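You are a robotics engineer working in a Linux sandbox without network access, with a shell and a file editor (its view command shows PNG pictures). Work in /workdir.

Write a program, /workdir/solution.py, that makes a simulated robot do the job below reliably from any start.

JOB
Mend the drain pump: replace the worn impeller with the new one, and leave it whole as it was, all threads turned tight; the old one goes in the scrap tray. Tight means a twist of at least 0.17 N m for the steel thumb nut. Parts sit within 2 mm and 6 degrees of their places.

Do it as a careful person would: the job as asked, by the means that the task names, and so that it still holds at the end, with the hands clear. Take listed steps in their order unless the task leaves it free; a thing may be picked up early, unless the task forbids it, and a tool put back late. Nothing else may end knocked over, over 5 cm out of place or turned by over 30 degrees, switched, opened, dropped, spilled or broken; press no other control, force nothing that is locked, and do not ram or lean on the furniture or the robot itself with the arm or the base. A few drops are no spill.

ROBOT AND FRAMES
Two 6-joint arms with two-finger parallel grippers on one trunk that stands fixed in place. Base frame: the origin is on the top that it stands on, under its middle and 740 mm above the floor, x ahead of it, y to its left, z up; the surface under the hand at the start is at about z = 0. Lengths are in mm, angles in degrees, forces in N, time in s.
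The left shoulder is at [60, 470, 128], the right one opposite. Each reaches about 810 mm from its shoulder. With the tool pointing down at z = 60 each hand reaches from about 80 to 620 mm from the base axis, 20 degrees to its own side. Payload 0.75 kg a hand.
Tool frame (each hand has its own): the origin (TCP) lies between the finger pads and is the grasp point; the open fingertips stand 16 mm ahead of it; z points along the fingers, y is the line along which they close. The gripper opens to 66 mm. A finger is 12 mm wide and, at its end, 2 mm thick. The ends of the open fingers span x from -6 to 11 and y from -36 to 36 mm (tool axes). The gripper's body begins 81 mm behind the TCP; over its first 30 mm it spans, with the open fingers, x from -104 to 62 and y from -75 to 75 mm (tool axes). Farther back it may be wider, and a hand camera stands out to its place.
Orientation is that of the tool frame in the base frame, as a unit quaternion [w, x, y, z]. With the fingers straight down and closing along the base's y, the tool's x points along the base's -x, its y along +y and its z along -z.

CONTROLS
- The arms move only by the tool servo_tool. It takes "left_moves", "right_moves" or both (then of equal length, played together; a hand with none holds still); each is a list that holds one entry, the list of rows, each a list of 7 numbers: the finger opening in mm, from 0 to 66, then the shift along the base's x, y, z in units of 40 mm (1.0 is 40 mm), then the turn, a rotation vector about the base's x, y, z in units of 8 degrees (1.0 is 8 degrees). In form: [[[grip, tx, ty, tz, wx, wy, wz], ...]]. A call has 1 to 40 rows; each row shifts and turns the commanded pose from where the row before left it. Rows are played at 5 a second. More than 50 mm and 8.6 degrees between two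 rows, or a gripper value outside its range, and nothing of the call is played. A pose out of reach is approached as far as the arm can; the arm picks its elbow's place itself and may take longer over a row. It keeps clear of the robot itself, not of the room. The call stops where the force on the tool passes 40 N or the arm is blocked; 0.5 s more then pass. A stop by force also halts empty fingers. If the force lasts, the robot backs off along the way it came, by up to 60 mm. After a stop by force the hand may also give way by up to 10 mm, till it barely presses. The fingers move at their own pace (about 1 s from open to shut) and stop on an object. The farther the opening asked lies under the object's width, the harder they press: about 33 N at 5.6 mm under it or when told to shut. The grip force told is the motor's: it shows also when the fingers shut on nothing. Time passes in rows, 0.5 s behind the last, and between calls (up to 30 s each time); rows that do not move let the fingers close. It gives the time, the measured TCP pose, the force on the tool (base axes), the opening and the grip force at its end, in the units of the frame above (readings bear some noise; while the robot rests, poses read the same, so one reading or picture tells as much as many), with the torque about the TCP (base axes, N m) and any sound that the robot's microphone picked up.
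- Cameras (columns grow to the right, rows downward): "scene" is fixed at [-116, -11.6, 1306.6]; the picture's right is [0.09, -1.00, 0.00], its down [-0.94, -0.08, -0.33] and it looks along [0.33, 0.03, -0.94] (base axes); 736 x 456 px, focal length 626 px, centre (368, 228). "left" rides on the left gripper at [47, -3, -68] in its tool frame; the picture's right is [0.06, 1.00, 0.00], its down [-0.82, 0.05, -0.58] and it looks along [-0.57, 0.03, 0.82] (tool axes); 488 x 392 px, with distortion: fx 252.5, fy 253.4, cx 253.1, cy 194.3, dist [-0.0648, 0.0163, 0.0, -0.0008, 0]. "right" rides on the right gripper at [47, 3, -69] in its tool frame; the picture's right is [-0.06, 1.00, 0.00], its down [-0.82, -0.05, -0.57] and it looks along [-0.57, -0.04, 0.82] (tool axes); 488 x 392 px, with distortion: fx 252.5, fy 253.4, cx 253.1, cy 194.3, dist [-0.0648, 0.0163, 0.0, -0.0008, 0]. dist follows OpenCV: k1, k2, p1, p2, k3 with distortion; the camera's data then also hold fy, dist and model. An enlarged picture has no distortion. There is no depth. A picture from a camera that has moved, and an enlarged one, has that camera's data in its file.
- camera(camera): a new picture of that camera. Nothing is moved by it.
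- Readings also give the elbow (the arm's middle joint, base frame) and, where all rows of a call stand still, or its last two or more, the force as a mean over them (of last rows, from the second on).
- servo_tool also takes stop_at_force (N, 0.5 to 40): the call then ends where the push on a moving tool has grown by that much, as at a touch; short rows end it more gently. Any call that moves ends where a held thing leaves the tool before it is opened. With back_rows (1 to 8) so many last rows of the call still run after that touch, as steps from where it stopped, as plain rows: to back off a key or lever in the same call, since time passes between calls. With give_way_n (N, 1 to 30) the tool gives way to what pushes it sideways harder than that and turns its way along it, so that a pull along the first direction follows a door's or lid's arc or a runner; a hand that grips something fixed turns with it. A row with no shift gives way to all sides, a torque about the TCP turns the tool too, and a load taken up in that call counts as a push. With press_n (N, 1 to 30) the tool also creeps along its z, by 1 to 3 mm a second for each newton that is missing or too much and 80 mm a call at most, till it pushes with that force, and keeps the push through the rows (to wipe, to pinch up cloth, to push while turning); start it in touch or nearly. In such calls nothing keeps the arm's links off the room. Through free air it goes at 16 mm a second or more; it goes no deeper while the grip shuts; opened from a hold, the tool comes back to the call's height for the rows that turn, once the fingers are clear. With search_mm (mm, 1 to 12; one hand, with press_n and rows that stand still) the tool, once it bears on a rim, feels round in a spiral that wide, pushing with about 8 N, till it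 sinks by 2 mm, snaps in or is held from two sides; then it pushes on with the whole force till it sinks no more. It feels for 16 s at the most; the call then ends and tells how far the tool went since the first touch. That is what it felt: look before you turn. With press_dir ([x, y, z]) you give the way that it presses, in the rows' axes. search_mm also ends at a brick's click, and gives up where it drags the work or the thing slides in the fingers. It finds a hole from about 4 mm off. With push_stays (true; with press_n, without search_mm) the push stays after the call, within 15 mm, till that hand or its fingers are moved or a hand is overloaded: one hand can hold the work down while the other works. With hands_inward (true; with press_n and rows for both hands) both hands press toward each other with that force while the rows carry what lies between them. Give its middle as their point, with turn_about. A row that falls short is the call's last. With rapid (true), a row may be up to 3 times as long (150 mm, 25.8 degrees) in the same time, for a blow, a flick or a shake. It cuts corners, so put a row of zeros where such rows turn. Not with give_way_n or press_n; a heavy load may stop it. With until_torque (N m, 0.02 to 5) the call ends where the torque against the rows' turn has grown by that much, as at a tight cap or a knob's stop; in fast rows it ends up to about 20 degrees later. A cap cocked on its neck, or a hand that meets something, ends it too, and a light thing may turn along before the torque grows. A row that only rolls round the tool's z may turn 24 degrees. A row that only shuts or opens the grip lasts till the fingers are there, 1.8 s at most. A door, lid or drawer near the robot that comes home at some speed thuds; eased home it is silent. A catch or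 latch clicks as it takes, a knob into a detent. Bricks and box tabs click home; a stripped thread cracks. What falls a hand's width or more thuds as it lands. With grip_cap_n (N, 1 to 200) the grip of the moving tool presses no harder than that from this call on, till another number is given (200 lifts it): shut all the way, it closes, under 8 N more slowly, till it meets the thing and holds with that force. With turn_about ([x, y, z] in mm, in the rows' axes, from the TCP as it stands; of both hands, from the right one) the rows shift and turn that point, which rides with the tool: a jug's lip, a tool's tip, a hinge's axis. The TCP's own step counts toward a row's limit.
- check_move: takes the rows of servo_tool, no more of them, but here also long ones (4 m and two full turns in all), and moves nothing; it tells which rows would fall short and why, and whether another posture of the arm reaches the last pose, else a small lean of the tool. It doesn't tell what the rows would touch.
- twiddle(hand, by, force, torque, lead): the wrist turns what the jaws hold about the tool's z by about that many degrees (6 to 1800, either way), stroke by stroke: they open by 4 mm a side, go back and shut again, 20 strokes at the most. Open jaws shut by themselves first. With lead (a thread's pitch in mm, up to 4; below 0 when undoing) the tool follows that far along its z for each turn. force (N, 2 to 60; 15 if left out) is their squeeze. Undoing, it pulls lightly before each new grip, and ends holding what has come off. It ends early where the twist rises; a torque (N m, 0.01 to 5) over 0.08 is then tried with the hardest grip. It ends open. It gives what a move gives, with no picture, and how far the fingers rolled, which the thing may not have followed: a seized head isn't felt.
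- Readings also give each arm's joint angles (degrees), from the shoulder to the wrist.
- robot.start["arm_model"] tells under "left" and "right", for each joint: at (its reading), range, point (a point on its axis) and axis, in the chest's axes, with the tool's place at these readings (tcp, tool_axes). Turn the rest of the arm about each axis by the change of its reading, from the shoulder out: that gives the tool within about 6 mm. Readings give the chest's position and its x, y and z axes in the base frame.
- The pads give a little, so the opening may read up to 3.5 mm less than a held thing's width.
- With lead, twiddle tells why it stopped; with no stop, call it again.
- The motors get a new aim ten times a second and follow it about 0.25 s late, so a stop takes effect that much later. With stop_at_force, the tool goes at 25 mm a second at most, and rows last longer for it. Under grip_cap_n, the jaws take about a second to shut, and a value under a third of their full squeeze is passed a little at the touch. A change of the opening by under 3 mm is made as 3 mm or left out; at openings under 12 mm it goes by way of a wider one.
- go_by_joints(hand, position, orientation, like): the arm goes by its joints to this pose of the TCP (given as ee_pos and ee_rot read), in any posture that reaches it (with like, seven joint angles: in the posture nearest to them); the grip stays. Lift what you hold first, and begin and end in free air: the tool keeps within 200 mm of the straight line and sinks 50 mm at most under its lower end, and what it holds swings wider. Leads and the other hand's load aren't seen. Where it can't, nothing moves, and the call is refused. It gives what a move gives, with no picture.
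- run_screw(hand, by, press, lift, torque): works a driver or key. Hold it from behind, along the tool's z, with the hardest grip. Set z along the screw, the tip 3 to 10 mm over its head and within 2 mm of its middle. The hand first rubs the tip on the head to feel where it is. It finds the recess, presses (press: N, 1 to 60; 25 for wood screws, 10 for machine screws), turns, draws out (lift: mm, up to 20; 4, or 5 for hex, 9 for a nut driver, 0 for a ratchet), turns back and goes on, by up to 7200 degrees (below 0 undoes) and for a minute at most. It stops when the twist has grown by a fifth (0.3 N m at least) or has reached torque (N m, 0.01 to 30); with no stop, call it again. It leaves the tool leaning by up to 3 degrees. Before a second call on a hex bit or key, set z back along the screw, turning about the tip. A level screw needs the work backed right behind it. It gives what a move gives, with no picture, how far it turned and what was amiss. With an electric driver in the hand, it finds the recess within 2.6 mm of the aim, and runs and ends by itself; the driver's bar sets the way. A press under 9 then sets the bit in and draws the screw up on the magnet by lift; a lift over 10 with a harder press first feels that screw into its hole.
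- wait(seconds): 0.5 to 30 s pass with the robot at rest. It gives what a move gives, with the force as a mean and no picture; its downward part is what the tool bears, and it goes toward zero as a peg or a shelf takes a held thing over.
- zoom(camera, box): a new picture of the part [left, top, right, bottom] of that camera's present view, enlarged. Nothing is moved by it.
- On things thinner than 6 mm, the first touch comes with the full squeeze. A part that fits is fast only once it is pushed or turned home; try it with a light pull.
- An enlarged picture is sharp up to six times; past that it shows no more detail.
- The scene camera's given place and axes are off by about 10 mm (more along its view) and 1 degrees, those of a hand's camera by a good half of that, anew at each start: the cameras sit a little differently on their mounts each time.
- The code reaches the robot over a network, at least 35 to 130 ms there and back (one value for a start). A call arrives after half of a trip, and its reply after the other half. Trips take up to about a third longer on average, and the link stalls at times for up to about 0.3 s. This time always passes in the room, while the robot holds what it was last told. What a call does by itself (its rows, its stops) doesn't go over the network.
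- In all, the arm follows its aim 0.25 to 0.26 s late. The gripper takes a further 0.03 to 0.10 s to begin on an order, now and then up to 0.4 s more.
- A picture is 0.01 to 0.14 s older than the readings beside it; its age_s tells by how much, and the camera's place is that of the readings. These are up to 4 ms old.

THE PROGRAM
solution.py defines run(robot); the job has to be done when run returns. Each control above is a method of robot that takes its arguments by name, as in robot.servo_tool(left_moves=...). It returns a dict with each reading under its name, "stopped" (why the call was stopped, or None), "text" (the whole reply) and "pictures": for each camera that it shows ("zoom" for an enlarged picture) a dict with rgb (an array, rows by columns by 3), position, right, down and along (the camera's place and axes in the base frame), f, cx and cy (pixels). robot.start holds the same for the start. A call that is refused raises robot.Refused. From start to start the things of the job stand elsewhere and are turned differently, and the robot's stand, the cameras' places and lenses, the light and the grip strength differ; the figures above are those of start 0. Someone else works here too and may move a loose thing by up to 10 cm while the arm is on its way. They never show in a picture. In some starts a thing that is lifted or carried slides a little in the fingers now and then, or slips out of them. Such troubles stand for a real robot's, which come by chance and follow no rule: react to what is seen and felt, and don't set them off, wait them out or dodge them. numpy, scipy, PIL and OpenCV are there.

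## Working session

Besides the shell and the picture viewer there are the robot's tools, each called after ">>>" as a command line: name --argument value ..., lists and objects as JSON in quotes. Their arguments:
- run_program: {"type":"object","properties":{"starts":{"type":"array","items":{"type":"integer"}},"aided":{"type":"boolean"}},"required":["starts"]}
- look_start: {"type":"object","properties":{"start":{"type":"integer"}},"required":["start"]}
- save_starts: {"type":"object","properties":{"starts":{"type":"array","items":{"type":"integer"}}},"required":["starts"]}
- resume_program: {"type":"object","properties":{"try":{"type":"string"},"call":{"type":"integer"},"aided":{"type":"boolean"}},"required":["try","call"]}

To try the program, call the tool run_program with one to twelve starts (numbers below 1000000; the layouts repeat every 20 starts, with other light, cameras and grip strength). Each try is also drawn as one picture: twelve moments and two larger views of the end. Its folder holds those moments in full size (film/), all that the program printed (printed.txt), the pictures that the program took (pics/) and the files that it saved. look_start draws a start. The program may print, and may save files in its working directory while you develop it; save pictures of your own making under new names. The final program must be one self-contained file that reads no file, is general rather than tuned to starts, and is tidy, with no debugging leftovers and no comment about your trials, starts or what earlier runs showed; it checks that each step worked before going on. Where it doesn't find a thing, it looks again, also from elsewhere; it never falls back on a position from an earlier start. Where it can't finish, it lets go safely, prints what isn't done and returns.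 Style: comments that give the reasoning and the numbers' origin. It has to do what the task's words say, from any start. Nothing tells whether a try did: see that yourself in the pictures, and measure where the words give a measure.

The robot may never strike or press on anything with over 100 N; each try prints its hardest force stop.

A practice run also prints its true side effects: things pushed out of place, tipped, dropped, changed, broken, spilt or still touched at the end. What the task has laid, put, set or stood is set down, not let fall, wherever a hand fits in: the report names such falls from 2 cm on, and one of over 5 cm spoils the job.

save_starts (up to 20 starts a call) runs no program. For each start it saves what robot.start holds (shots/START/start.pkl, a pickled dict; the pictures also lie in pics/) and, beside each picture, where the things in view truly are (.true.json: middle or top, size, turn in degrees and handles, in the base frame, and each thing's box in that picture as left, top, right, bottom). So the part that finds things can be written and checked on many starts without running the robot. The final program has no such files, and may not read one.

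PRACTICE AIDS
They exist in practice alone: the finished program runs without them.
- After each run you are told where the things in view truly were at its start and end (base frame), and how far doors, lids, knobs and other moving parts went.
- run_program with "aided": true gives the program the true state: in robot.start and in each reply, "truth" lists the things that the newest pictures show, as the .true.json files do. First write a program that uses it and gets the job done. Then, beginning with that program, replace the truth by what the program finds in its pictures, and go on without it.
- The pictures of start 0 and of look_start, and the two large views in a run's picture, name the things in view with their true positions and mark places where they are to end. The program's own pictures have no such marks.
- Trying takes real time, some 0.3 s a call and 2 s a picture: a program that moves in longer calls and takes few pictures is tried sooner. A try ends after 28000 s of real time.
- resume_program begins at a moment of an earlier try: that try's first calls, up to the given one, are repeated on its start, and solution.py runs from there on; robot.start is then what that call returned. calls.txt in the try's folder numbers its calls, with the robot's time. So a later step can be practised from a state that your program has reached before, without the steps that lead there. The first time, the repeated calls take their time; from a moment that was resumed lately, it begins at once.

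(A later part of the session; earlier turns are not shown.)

```bash
cd /workdir; cat src/a_geom.py src/b_models.py src/c_vision.py
```

```text
import itertools

import cv2
import numpy as np
from numpy.linalg import inv, norm
from scipy.optimize import least_squares
from scipy.spatial.transform import Rotation


# ---------------------------------------------------------------- geometry (mm, degrees)

UP = np.array([0.0, 0.0, 1.0])
DOWN = np.diag([-1.0, 1.0, -1.0])  # fingers down, closing along the base's y


def rot(vector):
    return Rotation.from_rotvec(np.array(vector, float), degrees=True).as_matrix()


def rot_z(angle):
    return rot([0, 0, angle])


def rotvec(R):
    return Rotation.from_matrix(R).as_rotvec(degrees=True)


def pose(R=np.eye(3), t=(0, 0, 0)):
    T = np.eye(4)
    T[:3, :3], T[:3, 3] = R, t
    return T


def shift(x=0, y=0, z=0):
    return pose(t=(x, y, z))


def turn_at(R, point):
    """The motion that turns by R about a point."""
    return pose(R, point - R @ point)


def apply(T, points):
    return np.asarray(points, float) @ T[:3, :3].T + T[:3, 3]


def unit(v):
    return v / (norm(v, axis=-1, keepdims=True) + 1e-12)


def wrap(angle, period=360):
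    return (angle + period / 2) % period - period / 2


def bearing(v):
    return np.degrees(np.arctan2(v[1], v[0]))


def heading(angle):
    return np.array([np.cos(np.radians(angle)), np.sin(np.radians(angle)), 0.0])


def swing(a, b):
    """The shortest rotation (a vector) that takes direction a to direction b."""
    axis = np.cross(a, b)
    return unit(axis) * np.degrees(np.arctan2(norm(axis), a @ b))


def tilt(T):
    return norm(swing(UP, T[:3, 2]))


def upright(T):
    return pose(rot(swing(T[:3, 2], UP)) @ T[:3, :3], T[:3, 3])


# ---------------------------------------------------------------- shapes of the parts

def segment(a, b, step):
    n = int(norm(b - a) / step)
    return a + np.outer((np.arange(n) + 0.5) / max(n, 1), b - a), np.tile(unit(b - a), (n, 1))


class Cylinder:
    """An upright cylinder or tube. edges: which of top, bottom and sides show as edges."""

    def __init__(self, r, z0, z1, x=0, bore=0, edges="tbs"):
        self.r, self.z0, self.z1, self.bore, self.edges = r, z0, z1, bore, edges
        self.middle = np.array([x, 0, (z0 + z1) / 2])

    def moved(self, by):
        return Cylinder(self.r, self.z0 + by[2], self.z1 + by[2], self.middle[0] + by[0], self.bore, self.edges)

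    def outline(self, eye, step):
        foot = self.middle * [1, 1, 0]
        for kind, r, z in (("t", self.r, self.z1), ("t", self.bore, self.z1),
                           ("b", self.r, self.z0), ("b", self.bore, self.z0)):
            if kind in self.edges and r:
                a = np.linspace(0, 2 * np.pi, max(8, int(2 * np.pi * r / step)), endpoint=False)
                yield (foot + np.c_[r * np.cos(a), r * np.sin(a), z + 0 * a],
                       np.c_[-np.sin(a), np.cos(a), 0 * a])
        distance = norm((eye - foot)[:2])
        if "s" in self.edges and distance > self.r:
            for side in (1, -1):
                rim = foot + self.r * heading(bearing(eye - foot) + side * np.degrees(np.arccos(self.r / distance)))
                yield segment(rim + self.z0 * UP, rim + self.z1 * UP, step)

    def hides(self, points, eye, margin=0.25):
        d = eye - points + 1e-9
        a, b = (self.z0 + margin - points[:, 2]) / d[:, 2], (self.z1 - margin - points[:, 2]) / d[:, 2]
        enter, leave = np.maximum(np.minimum(a, b), 0), np.minimum(np.maximum(a, b), 1)
        o, d = (points - self.middle)[:, :2], d[:, :2]
        closest = np.clip(-(o * d).sum(1) / (d * d).sum(1), enter, leave)
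        near, first, last = (norm(o + d * t[:, None], axis=1) for t in (closest, enter, leave))
        return (enter < leave) & (near < self.r - margin) & (np.maximum(first, last) > self.bore + margin)


class Box:
    """A box along the axes, with its edges rounded by r."""

    def __init__(self, x, y, z, r=0, edges="tbs"):
        self.lo, self.hi = np.array([x, y, z], float).T
        self.r, self.edges = r, edges
        self.middle = (self.lo + self.hi) / 2

    def moved(self, by):
        return Box(*np.array([self.lo + by, self.hi + by]).T, self.r, self.edges)

    def outline(self, eye, step):
        lo, hi = self.lo + self.r, self.hi - self.r
        for axis in range(3):
            across = [i for i in range(3) if i != axis]
            for signs in ((-1, -1), (-1, 1), (1, -1), (1, 1)):
                if ("s" if axis == 2 else "t" if signs[1] > 0 else "b") not in self.edges:
                    continue
                side = np.zeros(3)
                side[across] = signs
                a, b = np.where(side > 0, hi, lo), np.where(side >= 0, hi, lo)
                out = np.zeros(3)
                if self.r:  # a rounded edge shows only where it is part of the silhouette
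                    out = unit(np.cross(b - a, eye - a))
                    out *= self.r * np.sign(out @ side)
                    if (out * side < -1e-9).any():
                        continue
                yield segment(a + out, b + out, step)

    def hides(self, points, eye, margin=0.25):
        margin += 0.3 * self.r
        d = eye - points + 1e-9
        a, b = (self.lo + margin - points) / d, (self.hi - margin - points) / d
        return np.maximum(np.minimum(a, b).max(1), 0) < np.minimum(np.maximum(a, b).min(1), 1)


# The sizes of this pump, measured in pictures from several sides. Its frame lies on the table under the
# shaft, with the two studs along x and the yellow coils toward -y.
STUD = 60
COILS = np.array([0, -41, 34])
MOTOR = [Cylinder(31.9, 68, 86.1, bore=25.9, edges="ts"), Cylinder(31.9, 64, 68, edges="b"),  # housing
         Cylinder(20, 46, 64, edges=""), Box((-9, 9), (28, 62), (64, 82), edges=""),  # neck, outlet
         Box((-79.7, 79.7), (-55, 55), (0, 5.5), edges="t"), Box((-33, 33), (-30, 30), (5.5, 46.8)),  # plate, stator
         Box((2, 31.8), (-50, -30.1), (10.4, 50.3), 4.7), Box((-31.8, -2), (-50, -30.1), (10.4, 50.3), 4.7),  # coils
         Box((-68.7, -29), (-8.75, 8.75), (72.5, 83), 1.5), Box((29, 68.7), (-8.75, 8.75), (72.5, 83), 1.5),  # arms
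         Cylinder(3, 89, 110.3, -STUD, edges="ts"), Cylinder(3, 89, 110.3, STUD, edges="ts")]

# The loose parts, each from the middle of its foot.
IMPELLER = [Cylinder(8, 11.5, 26.8, edges="ts"), Cylinder(6.5, 26.8, 28.3, edges="t"),
            Cylinder(8, 3.4, 11.5, edges=""), Cylinder(23.2, 0, 3.4)]
STRAINER = [Cylinder(20, 7, 24, edges="ts"), Cylinder(18.5, 24, 25.5, edges="t"), Cylinder(30.1, 4.1, 7.1)]
COVER = [Cylinder(25, 6.1, 23.1), Cylinder(15, 23.1, 47.8, bore=11.85), Cylinder(31.1, 0.3, 5.8),
         Box((-70.8, -29), (-9.8, 9.8), (0, 6.2)), Box((29, 70.8), (-9.8, 9.8), (0, 6.2)),
         Cylinder(3.6, 6, 6.3, -STUD, edges="t"), Cylinder(3.6, 6, 6.3, STUD, edges="t")]
NUT = [Cylinder(11.85, 6.7, 16.2, bore=3.3, edges="bs"), Cylinder(11, 16.2, 17.1, bore=3.45, edges="t"),
       Cylinder(11.85, 16.1, 16.2, edges="t")]

# The outline of a fingertip as the hand's camera sees it, in the tool's frame with y counted from the
# finger's inner face: along its near outer edge to the tip, across the tip, back along its far edge.
FINGERTIP = np.array([[11.2, 9.3, 0], [8.2, 1.6, 16], [8.2, 0, 16], [-2.3, 0, 16], [-9.2, 1.9, -4]])


# ---------------------------------------------------------------- pictures and edge fitting

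class View:
    """A picture as an ideal pinhole camera would have taken it."""

    def __init__(self, picture):
        rgb = np.ascontiguousarray(picture["rgb"])
        self.f = picture["f"]
        self.centre = np.array([picture["cx"], picture["cy"]]) - 0.5  # pixel 0 spans 0 to 1
        if "dist" in picture:
            K = np.array([[self.f, 0, self.centre[0]], [0, self.f, self.centre[1]], [0, 0, 1]])
            real = K.copy()
            real[1, 1] = picture["fy"]
            rgb = cv2.undistort(rgb, real, np.array(picture["dist"], float), None, K)
        self.rgb = rgb
        self.size = np.array(rgb.shape[1::-1])
        axes = np.array([picture["right"], picture["down"], picture["along"]]).T
        self.given = pose(Rotation.from_matrix(axes).as_matrix(), picture["position"])
        self.pose = self.given  # a hand replaces this by its calibrated pose
        self.blocked = np.zeros(rgb.shape[:2], np.uint8)  # pixels that the fingers cover
        # The square root evens out the contrast of edges in light and in shadow.
        self.image = cv2.GaussianBlur(16 * np.sqrt(rgb.astype(np.float32) + 4), (0, 0), 0.7)

    def pixel(self, seen):
        """Pixels of points given in the camera's frame."""
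        return self.centre + self.f * seen[..., :2] / np.maximum(seen[..., 2:], 1e-3)

    def project(self, points):
        return self.pixel(apply(inv(self.pose), points))

    def ray(self, pixel):
        return self.pose[:3, :3] @ np.r_[(np.asarray(pixel) - self.centre) / self.f, 1]

    def on_plane(self, pixel, z):
        ray = self.ray(pixel)
        return self.pose[:3, 3] + ray * (z - self.pose[2, 3]) / min(ray[2], -1e-3)

    def shows(self, pixels):
        pixels = np.reshape(pixels, (-1, 2))
        inside = ((pixels > 3) & (pixels < self.size - 4)).all(-1)
        col, row = np.clip(pixels, 0, self.size - 1).astype(int).T
        return inside & (self.blocked[row, col] == 0)

    def covers(self, mask, points):
        """Which of these points the picture shows inside a mask."""
        pixels = self.project(np.reshape(points, (-1, 3)))
        col, row = np.clip(np.round(pixels), 0, self.size - 1).astype(int).T
        return self.shows(pixels) & mask[row, col]

    def sample(self, pixels, image=None):
        pixels = pixels.astype(np.float32)
        return cv2.remap(self.image if image is None else image, pixels[..., 0], pixels[..., 1],
                         cv2.INTER_CUBIC, borderMode=cv2.BORDER_REPLICATE)

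    def edges_across(self, pixels, normals, reach, count=3):
        """Offsets and strengths of the strongest edges along each normal."""
        s = np.arange(-reach - 1.5, reach + 1.75, 0.5)
        along = normals[:, ::-1] * [1, -1]
        line = pixels[:, None] + s[None, :, None] * normals[:, None]
        profile = sum(self.sample(line + k * along[:, None]) for k in (-1.5, 0, 1.5)) / 3
        slope = norm(profile[:, 2:] - profile[:, :-2], axis=2)
        a, b, c = slope[:, :-2], slope[:, 1:-1], slope[:, 2:]
        peaks = np.where((b > a) & (b >= c) & (b > 3), b, 0)  # below 3 it is the camera's grain
        offsets = s[2:-2] + 0.25 * (a - c) / np.minimum(a - 2 * b + c, -1e-6)
        best = np.argsort(-peaks, 1)[:, :count]
        return np.take_along_axis(offsets, best, 1), np.take_along_axis(peaks, best, 1)


def zoom_box(pixels, size, margin=12):
    """A box of the picture's shape round these pixels, enlarging it five times at the most."""
    pixels = np.clip(pixels, 0, size)
    lo, hi = pixels.min(0) - margin, pixels.max(0) + margin
    half = size / 2 * np.clip(((hi - lo) / size).max(), 1 / 5, 0.92)
    middle = np.clip((lo + hi) / 2, half, size - half)
    return np.round(np.r_[middle - half, middle + half]).astype(int).tolist()


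def unhidden(view, points, bodies):
    """Which points no solid of these bodies (each a model and its pose) hides from the camera."""
    keep = apply(inv(view.pose), points)[:, 2] > 20
    for solids, T in bodies:
        local, eye = apply(inv(T), points), apply(inv(T), view.pose[:3, 3])
        for solid in solids:
            keep &= ~solid.hides(local, eye)
    return keep


def visible(view, solids, T, others=(), spacing=4):
    """The edge points of a model at pose T that no solid hides, with their pixels and normals."""
    to_camera = inv(view.pose) @ T
    eye = inv(to_camera)[:3, 3]
    depth = norm(apply(to_camera, solids[0].middle))
    points, tangents = map(np.vstack, zip(*(e for s in solids for e in s.outline(eye, spacing * depth / view.f))))
    keep = unhidden(view, apply(T, points), [(solids, T), *others])
    points, tangents = points[keep], tangents[keep]
    pixels = view.pixel(apply(to_camera, points))
    along = unit(view.pixel(apply(to_camera, points + 0.01 * tangents)) - pixels)
    return points, pixels, along[:, ::-1] * [-1, 1]


def match(view, solids, T, others=(), spacing=4):
    """Those of the visible edge points that lie in the picture and not behind a finger."""
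    points, pixels, normals = visible(view, solids, T, others, spacing)
    keep = view.shows(pixels)
    return points[keep], pixels[keep], normals[keep]


def search(view, solids, poses, radius, others=(), step=1.5, count=3):
    """The likeliest poses of a model among these and all within radius of them on their level.

    A pose scores by how much stronger the picture's slope is across its edges than along them, so that
    print and clutter average out.
    """
    scale = view.f * step / norm(poses[0][:3, 3] - view.pose[:3, 3])  # pixels per step
    smooth = cv2.GaussianBlur(view.image, (0, 0), max(0.5, 0.5 * scale))
    dx, dy = (cv2.Sobel(smooth, cv2.CV_32F, 1 - k, k) * max(1, scale / 2) / 4 for k in (0, 1))
    tensor = np.dstack([(dx * dx).sum(2), (dx * dy).sum(2), (dy * dy).sum(2)])
    span = np.arange(-(radius // step), radius // step + 1) * step
    grid = np.array([(x, y, 0) for x in span for y in span if np.hypot(x, y) <= radius])
    found = []
    for T in poses:
        points, _, normals = visible(view, solids, T, others, 2 * max(scale, 1))
        if len(points) < 12:
            continue
        pick = slice(None, None, len(points) // 100 + 1)
        pixels = view.project(apply(T, points[pick]) + grid[:, None])
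        shown = view.shows(pixels).reshape(len(grid), -1)
        col, row = np.moveaxis(np.clip(np.round(pixels), 0, view.size - 1).astype(int), 2, 0)
        xx, xy, yy = np.moveaxis(tensor[row, col], 2, 0)
        nx, ny = normals[pick].T
        across = np.clip(xx * nx * nx + 2 * xy * nx * ny + yy * ny * ny, 0, xx + yy)
        across, along = np.sqrt(across), np.sqrt(xx + yy - across)
        score = (shown * (across - along) / (across + along + 8)).sum(1) / np.maximum(shown.sum(1), 0.7 * len(nx))
        for _ in range(count):
            best = np.argmax(score)
            found.append((score[best], shift(*grid[best]) @ T))
            score[norm(grid - grid[best], axis=1) < 4 * step] = -1
    return [T for _, T in sorted(found, key=lambda entry: -entry[0])[:count]]


def fit(view, solids, T, reaches=(12, 8, 5, 3, 2), others=(), slack=(20, 8), pivot=None):
    """Moves a model from pose T until its edges lie on the picture's.

    slack is how far (mm, degrees; a pair, or six values in the base's axes) the true pose may lie
    from T. Returns the pose and the share of the model's visible edges that were found.
    """
    pivot = solids[0].middle if pivot is None else np.asarray(pivot, float)
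    stiffness = 1 / np.repeat(slack, 6 // len(slack)).astype(float) ** 2
    start, to_camera = T, inv(view.pose)
    for reach in reaches:
        points, pixels, normals = match(view, solids, T, others)
        if len(points) < 12:
            return T, 0.0
        offsets, strength = view.edges_across(pixels, normals, reach)
        for k in range(6):
            width = max(0.6, 0.5 * reach * 0.8 ** k)
            world, centre = apply(T, points), apply(T, pivot)
            seen = apply(to_camera, world)
            miss = offsets - ((view.pixel(seen) - pixels) * normals).sum(1)[:, None]
            # Each point is drawn to its candidate edges by their strength and nearness.
            pull = strength / (strength + 8) * np.exp(-0.5 * (miss / width) ** 2)
            total = pull.sum(1)
            # Neighbouring points err alike, so about eight of them count as one measurement.
            weight = total / (total + 0.3) / (8 * width ** 2)
            grad = np.c_[normals, -(normals * seen[:, :2]).sum(1) / seen[:, 2]] * view.f / seen[:, 2:]
            grad = grad @ to_camera[:3, :3]
            J = np.c_[grad, np.radians(np.cross(world - centre, grad))]
            drift = np.r_[centre - apply(start, pivot), rotvec(T[:3, :3] @ start[:3, :3].T)]
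            step = np.linalg.solve(J.T @ (J * weight[:, None]) + np.diag(stiffness),
                                   J.T @ (weight * (pull * miss).sum(1) / (total + 1e-9)) - stiffness * drift)
            T = shift(*step[:3]) @ turn_at(rot(step[3:]), centre) @ T
    return T, float(((np.abs(miss) < 1.2) & (strength > 0)).any(1).mean())


def colour_masks(rgb):
    r, g, b = cv2.GaussianBlur(rgb.astype(np.float32), (0, 0), 1).transpose(2, 0, 1)
    return {"yellow": (np.minimum(r, g) - b > 0.45 * r + 4) & (g > 0.62 * r) & (g < 1.12 * r) & (r > 35),
            "red": (r > 1.8 * g + 8) & (r > 1.8 * b + 8),
            "blue": (b > 1.25 * r + 6) & (b > 1.06 * g)}


def mat_mask(rgb):
    """The pixels with the hue of the green mat, whatever the camera's colour cast and in shadow too."""
    light = np.log(cv2.GaussianBlur(rgb.astype(np.float32), (0, 0), 1.2) + 6)
    hue = light - light.mean(2, keepdims=True)
    green = (hue[..., 1] > 0.06) & (hue[..., 1] > hue[..., 2]) & (hue[..., 1] > hue[..., 0] + 0.08)
    usual = np.median(hue[green], 0) if green.any() else np.zeros(3)
    return norm(hue - usual, axis=2) < 0.5 * norm(usual)


def best(fits):
    return max(fits, key=lambda result: result[1], default=(None, 0.0))


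def blobs(mask, join=1):
    """Middle pixel and area of each patch of a mask, largest first; gaps under join pixels don't count."""
    joined = cv2.morphologyEx(mask.astype(np.uint8), cv2.MORPH_CLOSE, np.ones((join, join), np.uint8))
    _, _, stats, middles = cv2.connectedComponentsWithStats(joined)
    return sorted(zip(middles[1:], stats[1:, cv2.CC_STAT_AREA]), key=lambda blob: -blob[1])


def find_tray(view, near, radius, others=()):
    """The middle of the red scrap tray (150 by 120 mm) and the share of it that is seen. Its outline is
    laid over the picture so as to hold the most red and the least of anything else."""
    cell, red = 4, colour_masks(view.rgb)["red"]
    span = np.arange(-radius - 100, radius + 101, cell)
    points = np.array([(near[0] + x, near[1] + y, 28) for x in span for y in span])  # just under its rim
    seen = view.shows(view.project(points)) & unhidden(view, points, others)
    votes = (seen * np.where(view.covers(red, points), 1, -1)).reshape(len(span), -1).astype(np.float32)
    x, y = np.mgrid[-100:101:cell, -100:101:cell]
    found = []
    for c, s, _ in map(heading, range(0, 180, 6)):
        outline = (np.abs(c * x + s * y) < 75) & (np.abs(c * y - s * x) < 60)
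        share = cv2.filter2D(votes, -1, outline.astype(np.float32), borderType=cv2.BORDER_CONSTANT) / outline.sum()
        found.append((points[share.ravel() >= share.max() - 0.005].mean(0) * [1, 1, 0], share.max()))
    middle, share = best(found)
    note("tray", middle, share, view=view)  # DBG
    return middle, share


TRAY_FLOOR = 4  # how high the floors of both trays lie


class Table:
    """A map of the table, put together from the hands' pictures: where the bare mat is, and the trays."""
    CELL = 4
    POINTS = np.moveaxis(np.mgrid[0:640:CELL, -640:640:CELL, 0:1][..., 0], 0, 2).astype(float)

    def __init__(self):
        self.mat, self.blue, self.red = np.zeros((3, *self.POINTS.shape[:2]), bool)
        self.things = []  # middle and area of whatever small lies on the mat or in a tray

    def add(self, view, others):
        points = self.POINTS.reshape(-1, 3)
        clear = unhidden(view, points, others)
        masks = colour_masks(view.rgb)
        mat, blue, red = ((clear & view.covers(mask, points)).reshape(self.mat.shape)
                          for mask in (mat_mask(view.rgb), masks["blue"], masks["red"]))
        self.mat, self.blue, self.red = self.mat | mat, self.blue | blue, self.red | red
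        odd = (clear & view.shows(view.project(points))).reshape(mat.shape) & ~(mat | blue | red)
        odd = cv2.morphologyEx(odd.astype(np.uint8), cv2.MORPH_OPEN, np.ones((4, 4), np.uint8))
        self.things += [(self.POINTS[0, 0] + self.CELL * np.array([row, col, 0]), area * self.CELL ** 2)
                        for (col, row), area in blobs(odd) if area * self.CELL ** 2 < 15000]

    def at(self, layer, points):
        cells = np.round((points - self.POINTS[0, 0])[..., :2] / self.CELL).astype(int)
        row, col = np.moveaxis(np.clip(cells, 0, np.array(layer.shape) - 1), -1, 0)
        return layer[row, col]

    def floor(self, point):
        """The height of the mat, or of a tray's floor, at this point."""
        return TRAY_FLOOR * self.at((self.blue | self.red) & ~self.mat, point)

    def room(self):
        """How far the bare mat, or the parts tray's floor, reaches round each cell. Seen from aside, that
        tray's low rim hides or mimics up to 20 mm of its floor."""
        def reach(layer):
            padded = np.pad(cv2.medianBlur(layer.astype(np.uint8), 3), 1)
            return cv2.distanceTransform(padded, cv2.DIST_L2, 5)[1:-1, 1:-1] * self.CELL
        return np.maximum(reach(self.mat), reach(self.blue & ~self.mat) - 20)

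    def low(self):
        """Where nothing stands higher than a tray. The seams between mat and trays are closed."""
        return cv2.morphologyEx((self.mat | self.blue | self.red).astype(np.uint8), cv2.MORPH_CLOSE,
                                np.ones((19, 19), np.uint8)) > 0
```

```bash
cd /workdir; cat src/d_hand.py
```

```text
# ---------------------------------------------------------------- one arm

PINCH = np.array([0, 0, 11.0])  # the point of the tool that parts are held at, 5 mm above the fingertips
# Points of the gripper's body and camera, as given for the robot.
BODY = np.array([(x, y, z) for x in (-104, -62, -20, 21, 62) for y in (-75, -37, 0, 37, 75) for z in (-81, -111)]
                + [(x, y, -55) for x in (35, 70) for y in (-20, 20)])


class Trouble(Exception):
    """A step did not work and trying again did not help."""


class Lost(Exception):
    """The part has left the fingers, or never was between them."""


class Moved(Exception):
    """The pump is not where it was."""


def tool(point, yaw, lean=0, at=(0, 0, 0)):
    """A tool pose: fingers down, turned by yaw, then leaning about the line along which they close.

    The tool's point `at` lies at `point`. At yaw 0 the hand's camera is on the robot's side; a positive
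    lean points the fingers away from it.
    """
    return pose(rot_z(yaw) @ rot([0, -lean, 0]) @ DOWN, point) @ shift(*-np.array(at, float))


class Hand:
    def __init__(self, robot, name, state):
        self.robot, self.name, self.state = robot, name, state
        arm = robot.start["arm_model"][name]
        joints = np.array(arm["point"])
        self.shoulder = joints[1] + robot.start["chest position"]
        self.upper, self.fore = norm(joints[3] - joints[1]), norm(joints[5] - joints[3])
        self.length = norm(arm["tcp"] - joints[5])
        self.side = np.sign(self.shoulder[1])
        self.grip, self.station = 66, None
        self.droop = 8  # how far under its command the tool comes to rest
        self.aim, self.aim_known = pose(DOWN, self.read[:3, 3]), False  # the command, from which the rows count
        self.offsets = np.zeros(6)  # true joint angles less those read
        first = View(robot.start["pictures"][name])
        self.given_mount = inv(self.read) @ first.given
        self.mount = self.finger_mount = self.given_mount  # the camera in the tool's frame
        self.lens = first.f, first.centre + 0.5, first.size
        self.pads = np.zeros((2, 3))  # how far each finger sits from where it should
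        self.part, self.held = None, None  # what the fingers hold, and its pose in the tool's frame

    # -------- readings and the arm's geometry

    def value(self, key):
        return self.state[f"{self.name}_{key}"]

    @property
    def gap(self):
        return self.value("finger_gap")

    @property
    def force(self):
        return np.array(self.value("ft_force"))

    @property
    def twist(self):
        """The torque (N m) that works against a clockwise turn of the tool."""
        return -float(self.value("ft_torque") @ self.read[:3, 2])

    @property
    def read(self):
        w, x, y, z = self.value("ee_rot")
        return pose(Rotation.from_quat([x, y, z, w]).as_matrix(), self.value("ee_pos"))

    @property
    def pose(self):
        return self.corrected(self.read, self.offsets)

    def posture(self, T):
        """Wrist, elbow, the elbow's axis and the wrist's pitch axis of the elbow-up arm with its tool at T."""
        wrist = apply(T, [0, 0, -self.length])
        span = wrist - self.shoulder
        across = unit(np.cross(UP, span))
        cos = (self.upper ** 2 + span @ span - self.fore ** 2) / (2 * self.upper * norm(span))
        elbow = self.shoulder + rot(-across * np.degrees(np.arccos(min(cos, 1)))) @ unit(span) * self.upper
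        return wrist, elbow, across, unit(np.cross(wrist - elbow, T[:3, 2]))

    def corrected(self, T, offsets):
        """Where the tool at T gets to when each of the six joints turns by its offset."""
        wrist, elbow, across, pitch_axis = self.posture(T)
        joints = ((self.shoulder, UP), (self.shoulder, across), (elbow, across),
                  (wrist, unit(wrist - elbow)), (wrist, pitch_axis), (wrist, T[:3, 2]))
        for (point, axis), angle in reversed(list(zip(joints, offsets))):
            T = turn_at(rot(axis * angle), point) @ T
        return T

    def reading_for(self, T):
        aim = T
        for _ in range(3):
            aim = aim @ inv(self.corrected(aim, self.offsets)) @ T
        return aim

    def distance(self, points):
        return norm((points - self.shoulder)[..., :2], axis=-1)

    def azimuth(self, point):
        return bearing(point - self.shoulder)

    def roll(self, T):
        """The last joint's angle: 0 with the camera toward the shoulder."""
        pitch_axis = self.posture(T)[3]
        return np.degrees(np.arctan2(-T[:3, 0] @ pitch_axis, T[:3, 1] @ pitch_axis))

    def spare_reach(self, T):
        """How many mm the arm could stretch further at T; below 0 where a joint would be near its end."""
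        wrist, elbow, _, _ = self.posture(T)
        limits = (118 - norm(swing(unit(wrist - elbow), T[:3, 2])), self.distance(T[:3, 3]) - 190)
        return self.upper + self.fore - norm(wrist - self.shoulder) if min(limits) > 0 else min(limits)

    def leaning(self, T, lean, about=PINCH):
        """T, leaning outward in the arm's plane about a point of the tool."""
        centre = apply(T, about)
        return turn_at(rot(-lean * np.cross(UP, heading(self.azimuth(centre)))), centre) @ T

    def lean_needed(self, T, spare=12, about=PINCH):
        return next((lean for lean in range(60) if self.spare_reach(self.leaning(T, lean, about)) >= spare), 60)

    def within_reach(self, T, spare=12, about=PINCH):
        return self.leaning(T, self.lean_needed(T, spare, about), about)

    def roll_range(self, T):
        """How far the wrist may roll either way at T: to 10 degrees from its ends, unless the gripper's body
        would come within 65 mm of the axis of the robot's pole."""
        def limit(sense):
            for roll in range(0, 165, 5):
                body = apply(T @ pose(rot_z(self.roll(T) - sense * (roll + 5))), BODY)
                if roll >= 45 and norm(body[:, :2], axis=1).min() < 65:
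                    return sense * roll
            return sense * 165
        return limit(-1), limit(1)

    def watching(self, point, distance, roll=0):
        """A pose from which the camera sees a point that far below the tool just ahead of the fingertips."""
        at = (-0.3 * distance, 0, distance)
        return self.within_reach(tool(point, self.azimuth(point) + roll, at=at), about=at)

    # -------- motion

    def call(self, control, **options):
        reply = getattr(self.robot, control)(**options)
        self.state.update(reply)
        return reply

    def play(self, aims, grip=None, **options):
        """Sets the grip, then leads the commanded pose through these poses; returns why it stopped, if it did."""
        if grip is not None:
            self.grip, aims = grip, [self.aim, *aims]
        rows, last = [], self.aim
        for T in aims:
            rows.append([float(self.grip), *((T[:3, 3] - last[:3, 3]) / 40).tolist(),
                         *(rotvec(T[:3, :3] @ last[:3, :3].T) / 8).tolist()])
            last = T
        for k in range(0, len(rows), 40):
            stopped = self.call("servo_tool", **{f"{self.name}_moves": [rows[k:k + 40]]}, **options)["stopped"] or ""
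            if stopped:
                break
        self.aim = last
        if stopped:  # the robot has chosen a new command, somewhere near the reading
            self.aim, self.aim_known = self.read, False
        if self.part and ("left the tool" in stopped or self.gap < self.part.width - 5):
            raise Lost
        return stopped

    def sync(self):
        """Makes the robot's command equal to aim again; go_by_joints is the one control that takes a pose."""
        if not self.aim_known:
            x, y, z, w = Rotation.from_matrix(self.aim[:3, :3]).as_quat().tolist()
            self.call("go_by_joints", hand=self.name, position=self.aim[:3, 3].tolist(), orientation=[w, x, y, z],
                      like=self.value("joint angles"))
            self.aim_known = True

    def path(self, a, b, step):
        """Poses on the straight line from a to b, with the wrist rolling the way that its range allows."""
        leans = [swing(-UP, T[:3, 2]) for T in (a, b)]
        yaws = [self.azimuth(T[:3, 3]) + wrap(bearing(-(rot(-lean) @ T[:3, 0])) - self.azimuth(T[:3, 3]))
                for T, lean in zip((a, b), leans)]
        n = int(max(norm(b[:3, 3] - a[:3, 3]) / step, (abs(yaws[1] - yaws[0]) + norm(leans[1] - leans[0])) / 8)) + 1
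        return [pose(rot(leans[0] + s * (leans[1] - leans[0])) @ rot_z(yaws[0] + s * (yaws[1] - yaws[0])) @ DOWN,
                     a[:3, 3] + s * (b[:3, 3] - a[:3, 3])) for s in np.arange(1, n + 1) / n]

    def move(self, *targets, step=25, **options):
        """Moves the tool through these true poses."""
        self.station = None
        stops = [self.aim] + [shift(z=self.droop) @ self.reading_for(T) for T in targets]
        return self.play([T for a, b in zip(stops, stops[1:]) for T in self.path(a, b, step)], **options)

    def travel(self, target, level, **options):
        """Goes up, across with the pinch at least at this level, and down to target."""
        ends = [self.corrected(shift(z=-self.droop) @ self.aim, self.offsets), target]
        tops = [self.within_reach(shift(z=max(0, level - apply(T, PINCH)[2])) @ T, spare=8) for T in ends]
        if self.move(*tops, target, step=35, **options) and norm(self.error(target)[0]) > 25:
            raise Trouble(f"the {self.name} arm's way is blocked")
        if self.aim_known:
            self.droop = np.clip((self.aim - self.read)[2, 3], 0, 15)
        self.sync()

    def overlook(self, inward):
        """Holds the camera 400 mm over the table, turned so many degrees from ahead toward the middle."""
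        yaw = -self.side * inward
        if self.station != inward:
            self.travel(tool(self.shoulder + 250 * heading(yaw) + 220 * UP, yaw, 15), 200)
            self.station = inward

    def park(self):
        self.overlook(15)

    def nudge(self, offset, turn=(0, 0, 0), about=PINCH, rows=1, **options):
        """Shifts and turns the commanded pose (in the base's axes, about a point of the tool)."""
        centre = apply(self.aim, about)
        return self.play([shift(*(s * np.array(offset, float))) @ turn_at(rot(s * np.array(turn, float)), centre)
                          @ self.aim for s in np.arange(1, rows + 1) / rows], **options)

    def rise(self, height):
        """Goes straight up; at the edge of its reach the tool leans as it goes."""
        top = shift(z=height) @ self.aim
        self.play(self.path(self.aim, self.within_reach(top, spare=min(2, self.spare_reach(self.aim))), 7))

    def spin(self, angle, rise=0, step=23.9, **options):
        """Rolls the last joint (clockwise from above if positive); such rows allow 24 degrees and 0.4 mm."""
        n = int(max(abs(angle) / step, abs(rise) / 0.39)) + 1
        return self.play([self.aim @ pose(rot_z(angle * s), (0, 0, -rise * s)) for s in np.arange(1, n + 1) / n],
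                         **options)

    def spin_to(self, roll, **options):
        return self.spin(self.roll(self.aim) - roll, **options)

    def wiggle(self, offset, angle, circle=0):
        """Shifts the command while the held part turns to and fro about its own axis and, with circle, feels
        round on a spiral that wide. Sliding one way takes away most of the friction across it."""
        n = 4 * max(int(np.ceil(angle / 8)), 4 if circle else 1)
        return self.play([shift(*(s * offset + circle * np.sin(np.pi * s) * heading(720 * s))) @ self.aim
                          @ turn_at(rot(self.held[:3, 2] * angle * (1 - 4 * abs((s + 0.25) % 1 - 0.5))), self.held[:3, 3])
                          for s in np.arange(1, n + 1) / n])

    def error(self, target, point=PINCH):
        """The shift of a point of the tool and the turn that would bring the tool to target."""
        now = self.pose
        return apply(target, point) - apply(now, point), rotvec(target[:3, :3] @ now[:3, :3].T)

    def trim(self, target, point=PINCH, within=(1.5, 2.5, 1.5), tries=6):
        """Brings a point of the tool to its place at target, within so many mm sideways and in height and
        so many degrees.

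        Friction holds each joint until the command has moved some mm on and then lets it jump, so only
        what is out of bounds is corrected, and by 0.6 of its size.
        """
        for _ in range(tries):
            offset, turn = self.error(target, point)
            out = np.array([norm(offset[:2]), abs(offset[2]), norm(turn)]) > within
            if not out.any():
                break
            self.nudge(0.6 * offset * out[[0, 0, 1]], 0.6 * turn * out[2], point)
        if _: note("trim", _, *self.error(target, point))  # DBG

    def set_grip(self, opening, **options):
        self.play([self.aim], opening, **options)
        return self.gap

    # -------- the hand's camera

    def camera_pose(self):
        return self.pose @ self.mount

    def finger_outline(self, finger, gap):
        sign = (1, -1)[finger]
        return (FINGERTIP + [0, gap / 2, 0]) * [1, sign, 1] + self.pads[finger]

    def look(self, points=None, margin=12):
        """A picture enlarged to hold these points of the base frame, or the whole view."""
        if points is None:
            picture = self.robot.camera(camera=self.name)["pictures"][self.name]
        else:
            f, centre, size = self.lens
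            seen = apply(inv(self.camera_pose()), points)
            box = zoom_box(centre + f * seen[:, :2] / np.maximum(seen[:, 2:], 10), size, margin)
            picture = self.robot.zoom(camera=self.name, box=box)["pictures"]["zoom"]
        view = View(picture)
        T = view.given @ inv(self.given_mount)  # a newer reading: the arm creeps on for a while after a move
        self.state[f"{self.name}_ee_pos"] = T[:3, 3]
        self.state[f"{self.name}_ee_rot"] = np.roll(Rotation.from_matrix(T[:3, :3]).as_quat(), 1)
        view.read, view.gap, view.pose = self.read, self.gap, self.camera_pose()
        for finger in (0, 1):
            corners = view.pixel(apply(inv(self.mount), self.finger_outline(finger, self.gap)))
            ends = [corners[tip] + 3000 * unit(corners[end] - corners[tip]) for tip, end in ((1, 0), (3, 4))]
            polygon = np.round(np.vstack([ends[0], corners[1:4], ends[1]])).astype(np.int32)
            cv2.fillPoly(view.blocked, [polygon], 1)
            cv2.polylines(view.blocked, [polygon], True, 1, int(2.4 * view.f / 90) + 3)  # 1.2 mm all round
        return view

    def see_fingers(self):
        """Finds the camera's true place on the hand from the fingertips at two openings."""
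        views = []
        for opening in (30, 58):
            self.set_grip(opening)
            views.append(self.look(apply(self.pose, [[x, y, 8] for x in (-25, 25) for y in (-44, 44)])))
        spots = [(i, s) for i, n in enumerate((12, 1, 8, 12)) for s in (np.arange(n) + 1) / (n + 1)]

        def outline(view, finger, offset):
            corners = self.finger_outline(finger, view.gap) - self.pads[finger]
            points = np.array([corners[i] + s * (corners[i + 1] - corners[i]) for i, s in spots])
            pixels = view.pixel(apply(inv(self.given_mount), points + np.asarray(offset)[..., None, :]))
            corners = view.pixel(apply(inv(self.given_mount), corners))
            along = unit(np.diff(corners, axis=0))[[i for i, _ in spots]]
            return pixels, along[:, ::-1] * [-1, 1] * (1, -1)[finger]  # the normals point outward

        # The mount is some 6 mm off, and more along the view: three times that is searched for the place
        # where the outlines are dark inside and light outside.
        grid = np.mgrid[-18:18.1:1.2, -18:18.1:1.2, -28:28.1:4].reshape(3, -1).T @ self.given_mount[:3, :3].T
        score = 0
        for view in views:
            grey = cv2.GaussianBlur(np.log(view.rgb.max(2).astype(np.float32) + 8), (0, 0), 1.5)
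            for finger in (0, 1):
                pixels, normals = outline(view, finger, grid)
                contrast = view.sample(pixels + 5 * normals, grey) - view.sample(pixels - 5 * normals, grey)
                score = score + np.clip(contrast, -0.4, 0.4).mean(1)
        x = np.r_[grid[np.argmax(score)], np.zeros(6)]
        for reach in (9, 5, 3):
            found = []
            for view in views:
                for finger in (0, 1):
                    pixels, normals = outline(view, finger, x[:3] + x[3:].reshape(2, 3)[finger])
                    offsets, strength = view.edges_across(pixels, normals, reach, 1)
                    found.append((view, finger, pixels + offsets * normals, strength[:, 0] > 6))

            def misses(x):
                # Fingers sit about 0.6 mm off each and have a little play, worth 2 px.
                parts = [x[3:] / 0.6]
                for view, finger, edge, valid in found:
                    pixels, normals = outline(view, finger, x[:3] + x[3:].reshape(2, 3)[finger])
                    parts.append(((pixels - edge) * normals).sum(1)[valid] / 2)
                return np.concatenate(parts)
            result = least_squares(misses, x, loss="soft_l1")
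            x = result.x
        self.finger_mount = shift(*-x[:3]) @ self.given_mount
        self.mount, self.pads = self.finger_mount, x[3:].reshape(2, 3)
        note("fingers", (np.abs(result.fun[6:]) < 1).sum() / (4 * len(spots)), -x[:3], x[3:], view=views[0])  # DBG
        return (np.abs(result.fun[6:]) < 1).sum() > 0.7 * 4 * len(spots)

    def calibrate(self, sightings, pump):
        """Fits the joints' offsets, the camera's mount and the pump's place to sightings of the pump.

        A sighting is a pose as read and the pump's pose in the camera's frame. The spreads allowed are
        those given for the robot: the wrist's joints err by degrees, the big joints by half a degree.
        """
        tip = np.array([0, 0, 16.0])

        def unpack(x):
            mount = shift(*x[6:9]) @ turn_at(rot(x[9:12]), tip) @ self.finger_mount
            return x[:6], mount, pose(rot_z(bearing(pump[:3, 0]) + x[14]), (*(pump[:2, 3] + x[12:14]), 0))

        def misses(x):
            offsets, mount, place = unpack(x)
            parts = [x / [0.5, 0.5, 0.5, 3, 3, 3, 0.6, 0.5, 0.8, 0.5, 0.5, 0.5, 200, 200, 50]]
            for read, seen in sightings:
                T = self.corrected(read, offsets) @ mount @ seen
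                blur = max(1, norm(seen[:3, 3]) / 300) ** 2  # a far sighting tells less
                parts.append((apply(T, 100 * UP) - apply(place, 100 * UP)) / (0.6 * blur))
                parts.append(rotvec(T[:3, :3] @ place[:3, :3].T) / [0.2, 0.2, 0.4] / blur)
            return np.concatenate(parts)
        result = least_squares(misses, np.zeros(15))
        self.offsets, self.mount, place = unpack(result.x)
        return place, float(np.sqrt(np.mean(result.fun[15:] ** 2)))
```

```bash
cd /workdir; cat src/e_job.py
```

```text
# ---------------------------------------------------------------- the parts, and seeing them

PUMP_BOX = [(x, y, z) for x in (-80, 80) for y, z in ((-55, 0), (55, 0), (0, 112))]
PUMP_TOP = [(x, 0, 112) for x in range(-72, 73, 24)] + [(0, y, 90) for y in (-32, 32, 62)] + [(0, 0, 137)]
PITCH, THREAD = 1, 6  # a nut comes free 6 mm above its seat, after six turns
TIGHT = 0.28  # the 0.17 N m that are asked, and a margin for a reading that is good to 0.05
FOUND = 0.55  # a right fit finds 0.6 to 0.95 of a model's edges, a wrong one up to 0.45


class Part:
    """A loose part. seat: where its foot sits in the pump's frame. entry: how far above that it first meets
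    the pump. pinch, width, squeeze: at what height, across how many mm and how hard it is held."""

    def __init__(self, name, solids, seat, entry, pinch, width, squeeze, radius, wiggle, push):
        self.name, self.solids, self.seat, self.entry = name, solids, np.array(seat, float), entry
        self.pinch, self.width, self.squeeze, self.radius = pinch, width, squeeze, radius
        self.wiggle, self.push = wiggle, push  # by how many degrees and N it is helped into its seat
        self.rest = THREAD if solids is NUT else 0  # how far above its seat it stands when it is put on
        self.round = solids is not COVER
        self.ears = 0 if self.round else 41  # how far they stand out beyond the radius
        self.fitted, self.rise = True, 0  # on the pump, and how far above its seat
        self.pose = None  # where it stands while it is off the pump
        self.hand, self.spot = None, None  # the hand that takes it off and fits it, and its place meanwhile

    def box(self, T, margin=0):
        r = self.radius + self.ears + margin
        return apply(T, [(x, y, z) for x in (-r, r) for y in (-r, r) for z in (0, self.pinch + 12)])

    def footing(self, T):
        """The middles of circles of the part's radius that cover it at T."""
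        return apply(T, [(x, 0, 0) for x in (-self.ears, 0, self.ears)])


class Bench:
    """What is known of the things on the table, and the looking that keeps it true."""

    def __init__(self, robot):
        state = dict(robot.start)
        self.left, self.right = self.hands = [Hand(robot, name, state) for name in ("left", "right")]
        self.nuts = [Part("thumb nut", NUT, (x, 0, 95.3), 16.1, 11, 23, 33, 12, 7, 5) for x in (-STUD, STUD)]
        self.cover = Part("cover", COVER, (0, 0, 89.2), 22.2, 35, 29, 33, 31, 1.2, 5)
        self.strainer = Part("strainer", STRAINER, (0, 0, 82.1), 4.1, 19, 39, 14, 30, 7, 5)  # thin plastic
        self.worn, self.new = (Part(name, IMPELLER, (0, 0, 68.2), 15.5, 20.5, 15, 33, 24, 40, 11)
                               for name in ("worn impeller", "new impeller"))
        self.new.fitted = False
        self.parts = [*self.nuts, self.cover, self.strainer, self.worn, self.new]
        self.pump = self.table = self.tray = None

    def home(self, part, above=0):
        return self.pump @ shift(*(part.seat + above * UP))

    def place(self, part):
        return self.home(part, part.rise) if part.fitted else part.pose

    def pump_solids(self, without=None):
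        return MOTOR + [solid.moved(part.seat + part.rise * UP) for part in self.parts
                        if part.fitted and part is not without for solid in part.solids]

    def other(self, hand):
        return self.right if hand is self.left else self.left

    def hand_for(self, point):
        return min(self.hands, key=lambda hand: hand.distance(point))

    def holder(self, part):
        return next((hand for hand in self.hands if hand.part is part), None)

    def level(self, hand):
        """The pinch's height at which the fingers, or what they hold, pass 25 mm over the pump."""
        return (137 if self.cover.fitted else 112) + 25 + (hand.part.pinch if hand.part else 5)

    def hover(self, hand, part, **options):
        self.other(hand).park()
        hand.travel(hand.watching(apply(self.place(part), part.pinch * UP), 75), self.level(hand), **options)

    def carried(self, hand):
        return [(hand.part.solids, hand.pose @ hand.held)] if hand.part else []

    # -------- from high up

    def find_pump(self, hand, inward):
        """Looks for the pump round its last place and at whatever is as yellow as its coils. Returns the
        picture and the pose, or None. The leaflet's drawings of it fit by up to 0.55, so 0.7 is asked."""
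        def guesses():
            if self.pump is not None:
                yield self.pump[:3, 3] + 30 * UP, 110, [self.pump @ pose(rot_z(yaw)) for yaw in range(-30, 31, 6)]
            whole = hand.look()
            for pixel, _ in blobs(colour_masks(whole.rgb)["yellow"], 5)[:4]:
                coils, eye = whole.on_plane(pixel, COILS[2]), whole.pose[:3, 3]
                if min(norm(coils - other.shoulder) for other in self.hands) < 680:
                    # Until it is calibrated, the camera's aim is up to 7 degrees off, and so the distance by 12 %.
                    yield coils, 15, [pose(rot_z(yaw), eye + k * (coils - eye)) @ shift(*-COILS)
                                      for k in (0.88, 1, 1.12) for yaw in range(0, 360, 6)]
        self.other(hand).park()
        hand.overlook(inward if self.pump is None else inward - 55 - hand.side * hand.azimuth(self.pump[:3, 3]))
        solids, others = self.pump_solids(), self.carried(hand)
        for middle, radius, poses in guesses():
            r = radius / 2 + 85
            view = hand.look(middle + [(x, y, z) for x in (-r, r) for y in (-r, r) for z in (-30, 70)], 4)
            T, score = best(fit(view, solids, T, (14, 10, 8, 6, 4, 3, 2), others, (40, 8), 60 * UP)
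                            for T in search(view, solids, poses, radius, others, step=3, count=5))
            if T is not None: note("found", score, middle, T[:3, 3], bearing(T[:3, 0]), tilt(T), view=view, items=[(solids, T)])  # DBG
            if score >= 0.7:
                return view, T
        return None

    def calibrate(self, hand, view, T):
        """Learns the hand's errors from this and four closer sightings of the pump. Returns the pump's pose,
        or None if they disagree."""
        solids, sightings = self.pump_solids(), [(view.read, inv(view.pose) @ T)]
        pump, misfit = hand.calibrate(sightings, T)
        further = max(0, 0.7 * (hand.distance(pump[:3, 3]) - 540))  # a leaning hand keeps off
        for distance, roll in ((140, 0), (100, -70), (100, 70), (90, 0)):
            hand.travel(hand.watching(apply(pump, 100 * UP), distance + further, roll), 0)
            view = hand.look(apply(pump, PUMP_BOX), 25)
            turned = [pump @ pose(rot_z(yaw)) for yaw in (-8, -4, 0, 4, 8)]
            T, score = best(fit(view, solids, T, (12, 8, 6, 4, 3, 2), (), (20, 8), 90 * UP)
                            for T in [pump] + search(view, solids, turned, 40, step=2, count=2))
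            note("cal", score, apply(T, 100 * UP) - apply(pump, 100 * UP), rotvec(T[:3, :3] @ pump[:3, :3].T), view=view, items=[(solids, T)])  # DBG
            if score < FOUND:
                return None
            sightings.append((view.read, inv(view.pose) @ T))
            pump, misfit = hand.calibrate(sightings, pump)
        note("calibrated", misfit, hand.offsets, (hand.mount - hand.given_mount)[:3, 3], pump[:3, 3], bearing(pump[:3, 0]))  # DBG
        return pump if misfit < 1.5 else None

    def calibrate_hands(self):
        for hand in self.hands:
            for inward in (15, 35, 55):  # another background helps where the fingers show badly
                hand.overlook(inward)
                if hand.see_fingers():
                    break
            else:
                raise Trouble(f"the {hand.name} camera does not show its fingers")
            hand.park()
        pumps = {}
        for inward in (55, 55, 35, 75):  # the coils may face away from the first hand
            for hand in self.hands:
                found = hand not in pumps and self.find_pump(hand, inward)
                pump = self.calibrate(hand, *found) if found else None
                if pump is not None:
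                    self.pump = pumps[hand] = pump
        if len(pumps) < 2:
            raise Trouble("the pump is not to be seen")

        # One hand's sightings can't tell the error of its first joint, but the two hands have to agree.
        def turned(angles):
            return [turn_at(rot_z(a), hand.shoulder) @ pumps[hand] for a, hand in zip(angles, pumps)]

        def misses(angles):
            apart = inv(turned(angles)[0]) @ turned(angles)[1]
            return np.r_[angles / 0.7, apart[:2, 3] / 2, bearing(apart[:3, 0]) / 0.7]
        angles = least_squares(misses, np.zeros(2)).x
        note("tie", angles, misses(angles))  # DBG
        if norm(misses(angles)) < 6:  # else the pump was moved between the two
            self.pump = turned(angles)[1]
            for hand, angle in zip(pumps, angles):
                hand.offsets[0] += angle

    def find_pump_again(self, part):
        """Finds the pump after a mishap with this part, which may or may not be on it."""
        for hand, _ in itertools.product([hand for hand in self.hands if not hand.part], range(2)):
            found = self.find_pump(hand, 55)
            if found:
                self.pump = upright(found[1])
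                self.pump[2, 3] = 0
                return
            part.fitted = not (part.fitted or self.holder(part))
        raise Trouble("the pump is not to be seen")

    def survey(self):
        """Maps the table anew and finds the scrap tray."""
        self.table, trays = Table(), []
        for hand in sorted(self.hands, key=lambda hand: hand.station == 15):
            self.other(hand).park()
            for inward in (65, 15):
                hand.overlook(inward)
                view, others = hand.look(), [(self.pump_solids(), self.pump), *self.carried(hand)]
                self.table.add(view, others)
                trays.append(find_tray(view, (320, -250), 250, others))
        self.tray = best(trays)[0]

    # -------- from close by

    def see_pump(self, hand, without=None):
        """Refreshes the pump's pose as this hand sees it from where it is. A part whose height is in doubt
        is left out of the fit."""
        view, solids, others = hand.look(apply(self.pump, PUMP_BOX)), self.pump_solids(without), self.carried(hand)
        if without:
            others.append((without.solids, self.home(without, without.rise)))

        def refine(T):
            return fit(view, solids, T, (10, 6, 4, 3, 2), others, (8, 8, 2, 0.5, 0.5, 5), 90 * UP)
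        T, score = refine(self.pump)
        if score < 0.75:
            turned = [self.pump @ pose(rot_z(yaw)) for yaw in range(-12, 13, 3)]
            T, score = best([(T, score), *map(refine, search(view, solids, turned, 30, others))])
        note("pump", score, apply(T, 100 * UP) - apply(self.pump, 100 * UP), rotvec(T[:3, :3] @ self.pump[:3, :3].T), view=view, items=[(solids, T), *others])  # DBG
        if score < FOUND:
            raise Moved
        self.pump = T
        return view

    def see_fitted(self, hand, part):
        """Measures how far above its seat a part stands on the pump."""
        view = self.see_pump(hand, part)
        others = [(self.pump_solids(part), self.pump)]
        T, score = best(fit(view, part.solids, self.home(part, z), (4, 3, 2), others, (0.4, 0.4, 3, 2, 2, 1))
                        for z in np.arange(0, part.entry + 2, 2.5))
        T = inv(self.home(part)) @ T
        note("fitted", part.name, score, T[:3, 3], tilt(T), view=view, items=[(part.solids, self.home(part) @ T), *others])  # DBG
        if score < FOUND:
            raise Lost
        part.rise = max(0, T[2, 3])

    def see_held(self, hand):
        """Refreshes the held part's pose in the fingers, where it may have slid."""
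        part = hand.part
        view = hand.look(part.box(hand.pose @ hand.held, 3))
        view.pose = hand.mount  # so the fit is in the tool's frame, where the pads centre the part in y
        held, score = fit(view, part.solids, hand.held, (24, 14, 8, 5, 3, 2), slack=(4, 1, 4, 1.5, 5, 5),
                          pivot=part.pinch * UP)
        note("held", score, apply(held, part.pinch * UP), swing(-UP, held[:3, 2]), view=view, items=[(part.solids, held)])  # DBG
        if score >= FOUND:
            hand.held = held
        return score >= FOUND

    def see_loose(self, hand, part, radius):
        """Looks for a part that stands within radius of where it was."""
        view = hand.look(part.box(part.pose, radius))
        poses = [part.pose]
        if not part.round:
            poses = [T @ pose(rot_z(yaw)) for T in search(view, part.solids[:3], poses, radius)
                     for yaw in range(-90, 90, 3)]
        T, score = best(fit(view, part.solids, T, (8, 5, 3, 2), slack=(5, 5, 2, 1, 1, 5))
                        for T in search(view, part.solids, poses, radius if part.round else 2))
        if T is not None: note("loose", part.name, score, T[:3, 3], T[:3, 3] - part.pose[:3, 3], view=view, items=[(part.solids, T)])  # DBG
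        if score >= FOUND:
            part.pose = upright(T)
        return score >= FOUND

    def see(self, hand, part, radius):
        if part.fitted:
            self.see_pump(hand)
        elif not self.see_loose(hand, part, radius):
            raise Lost

    def on_pump(self, part):
        """Looks whether a part that has got away is in or over its seat."""
        part.fitted, part.rise = True, 0
        self.hover(part.hand, part)
        try:
            self.see_fitted(part.hand, part)
        except Lost:
            part.fitted = False
        return part.fitted

    def find_loose(self, part, near):
        """Takes a close look at the small things in the table's map, the nearest to this point first."""
        seen = [other.pose[:3, 3] for other in self.parts
                if other is not part and not other.fitted and other.pose is not None]
        for middle, _ in sorted(self.table.things, key=lambda thing: norm(thing[0] - near)):
            hand = self.hand_for(middle)
            if 230 < hand.distance(middle) < 650 and all(norm(middle - point) > 30 for point in seen):
                seen.append(middle)
                part.pose = shift(*middle[:2], self.table.floor(middle))
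                self.other(hand).park()
                hand.travel(hand.watching(middle, 160), self.level(hand))
                if self.see_loose(hand, part, 45):
                    return
        raise Trouble(f"the {part.name} is not to be found standing on the table")
```

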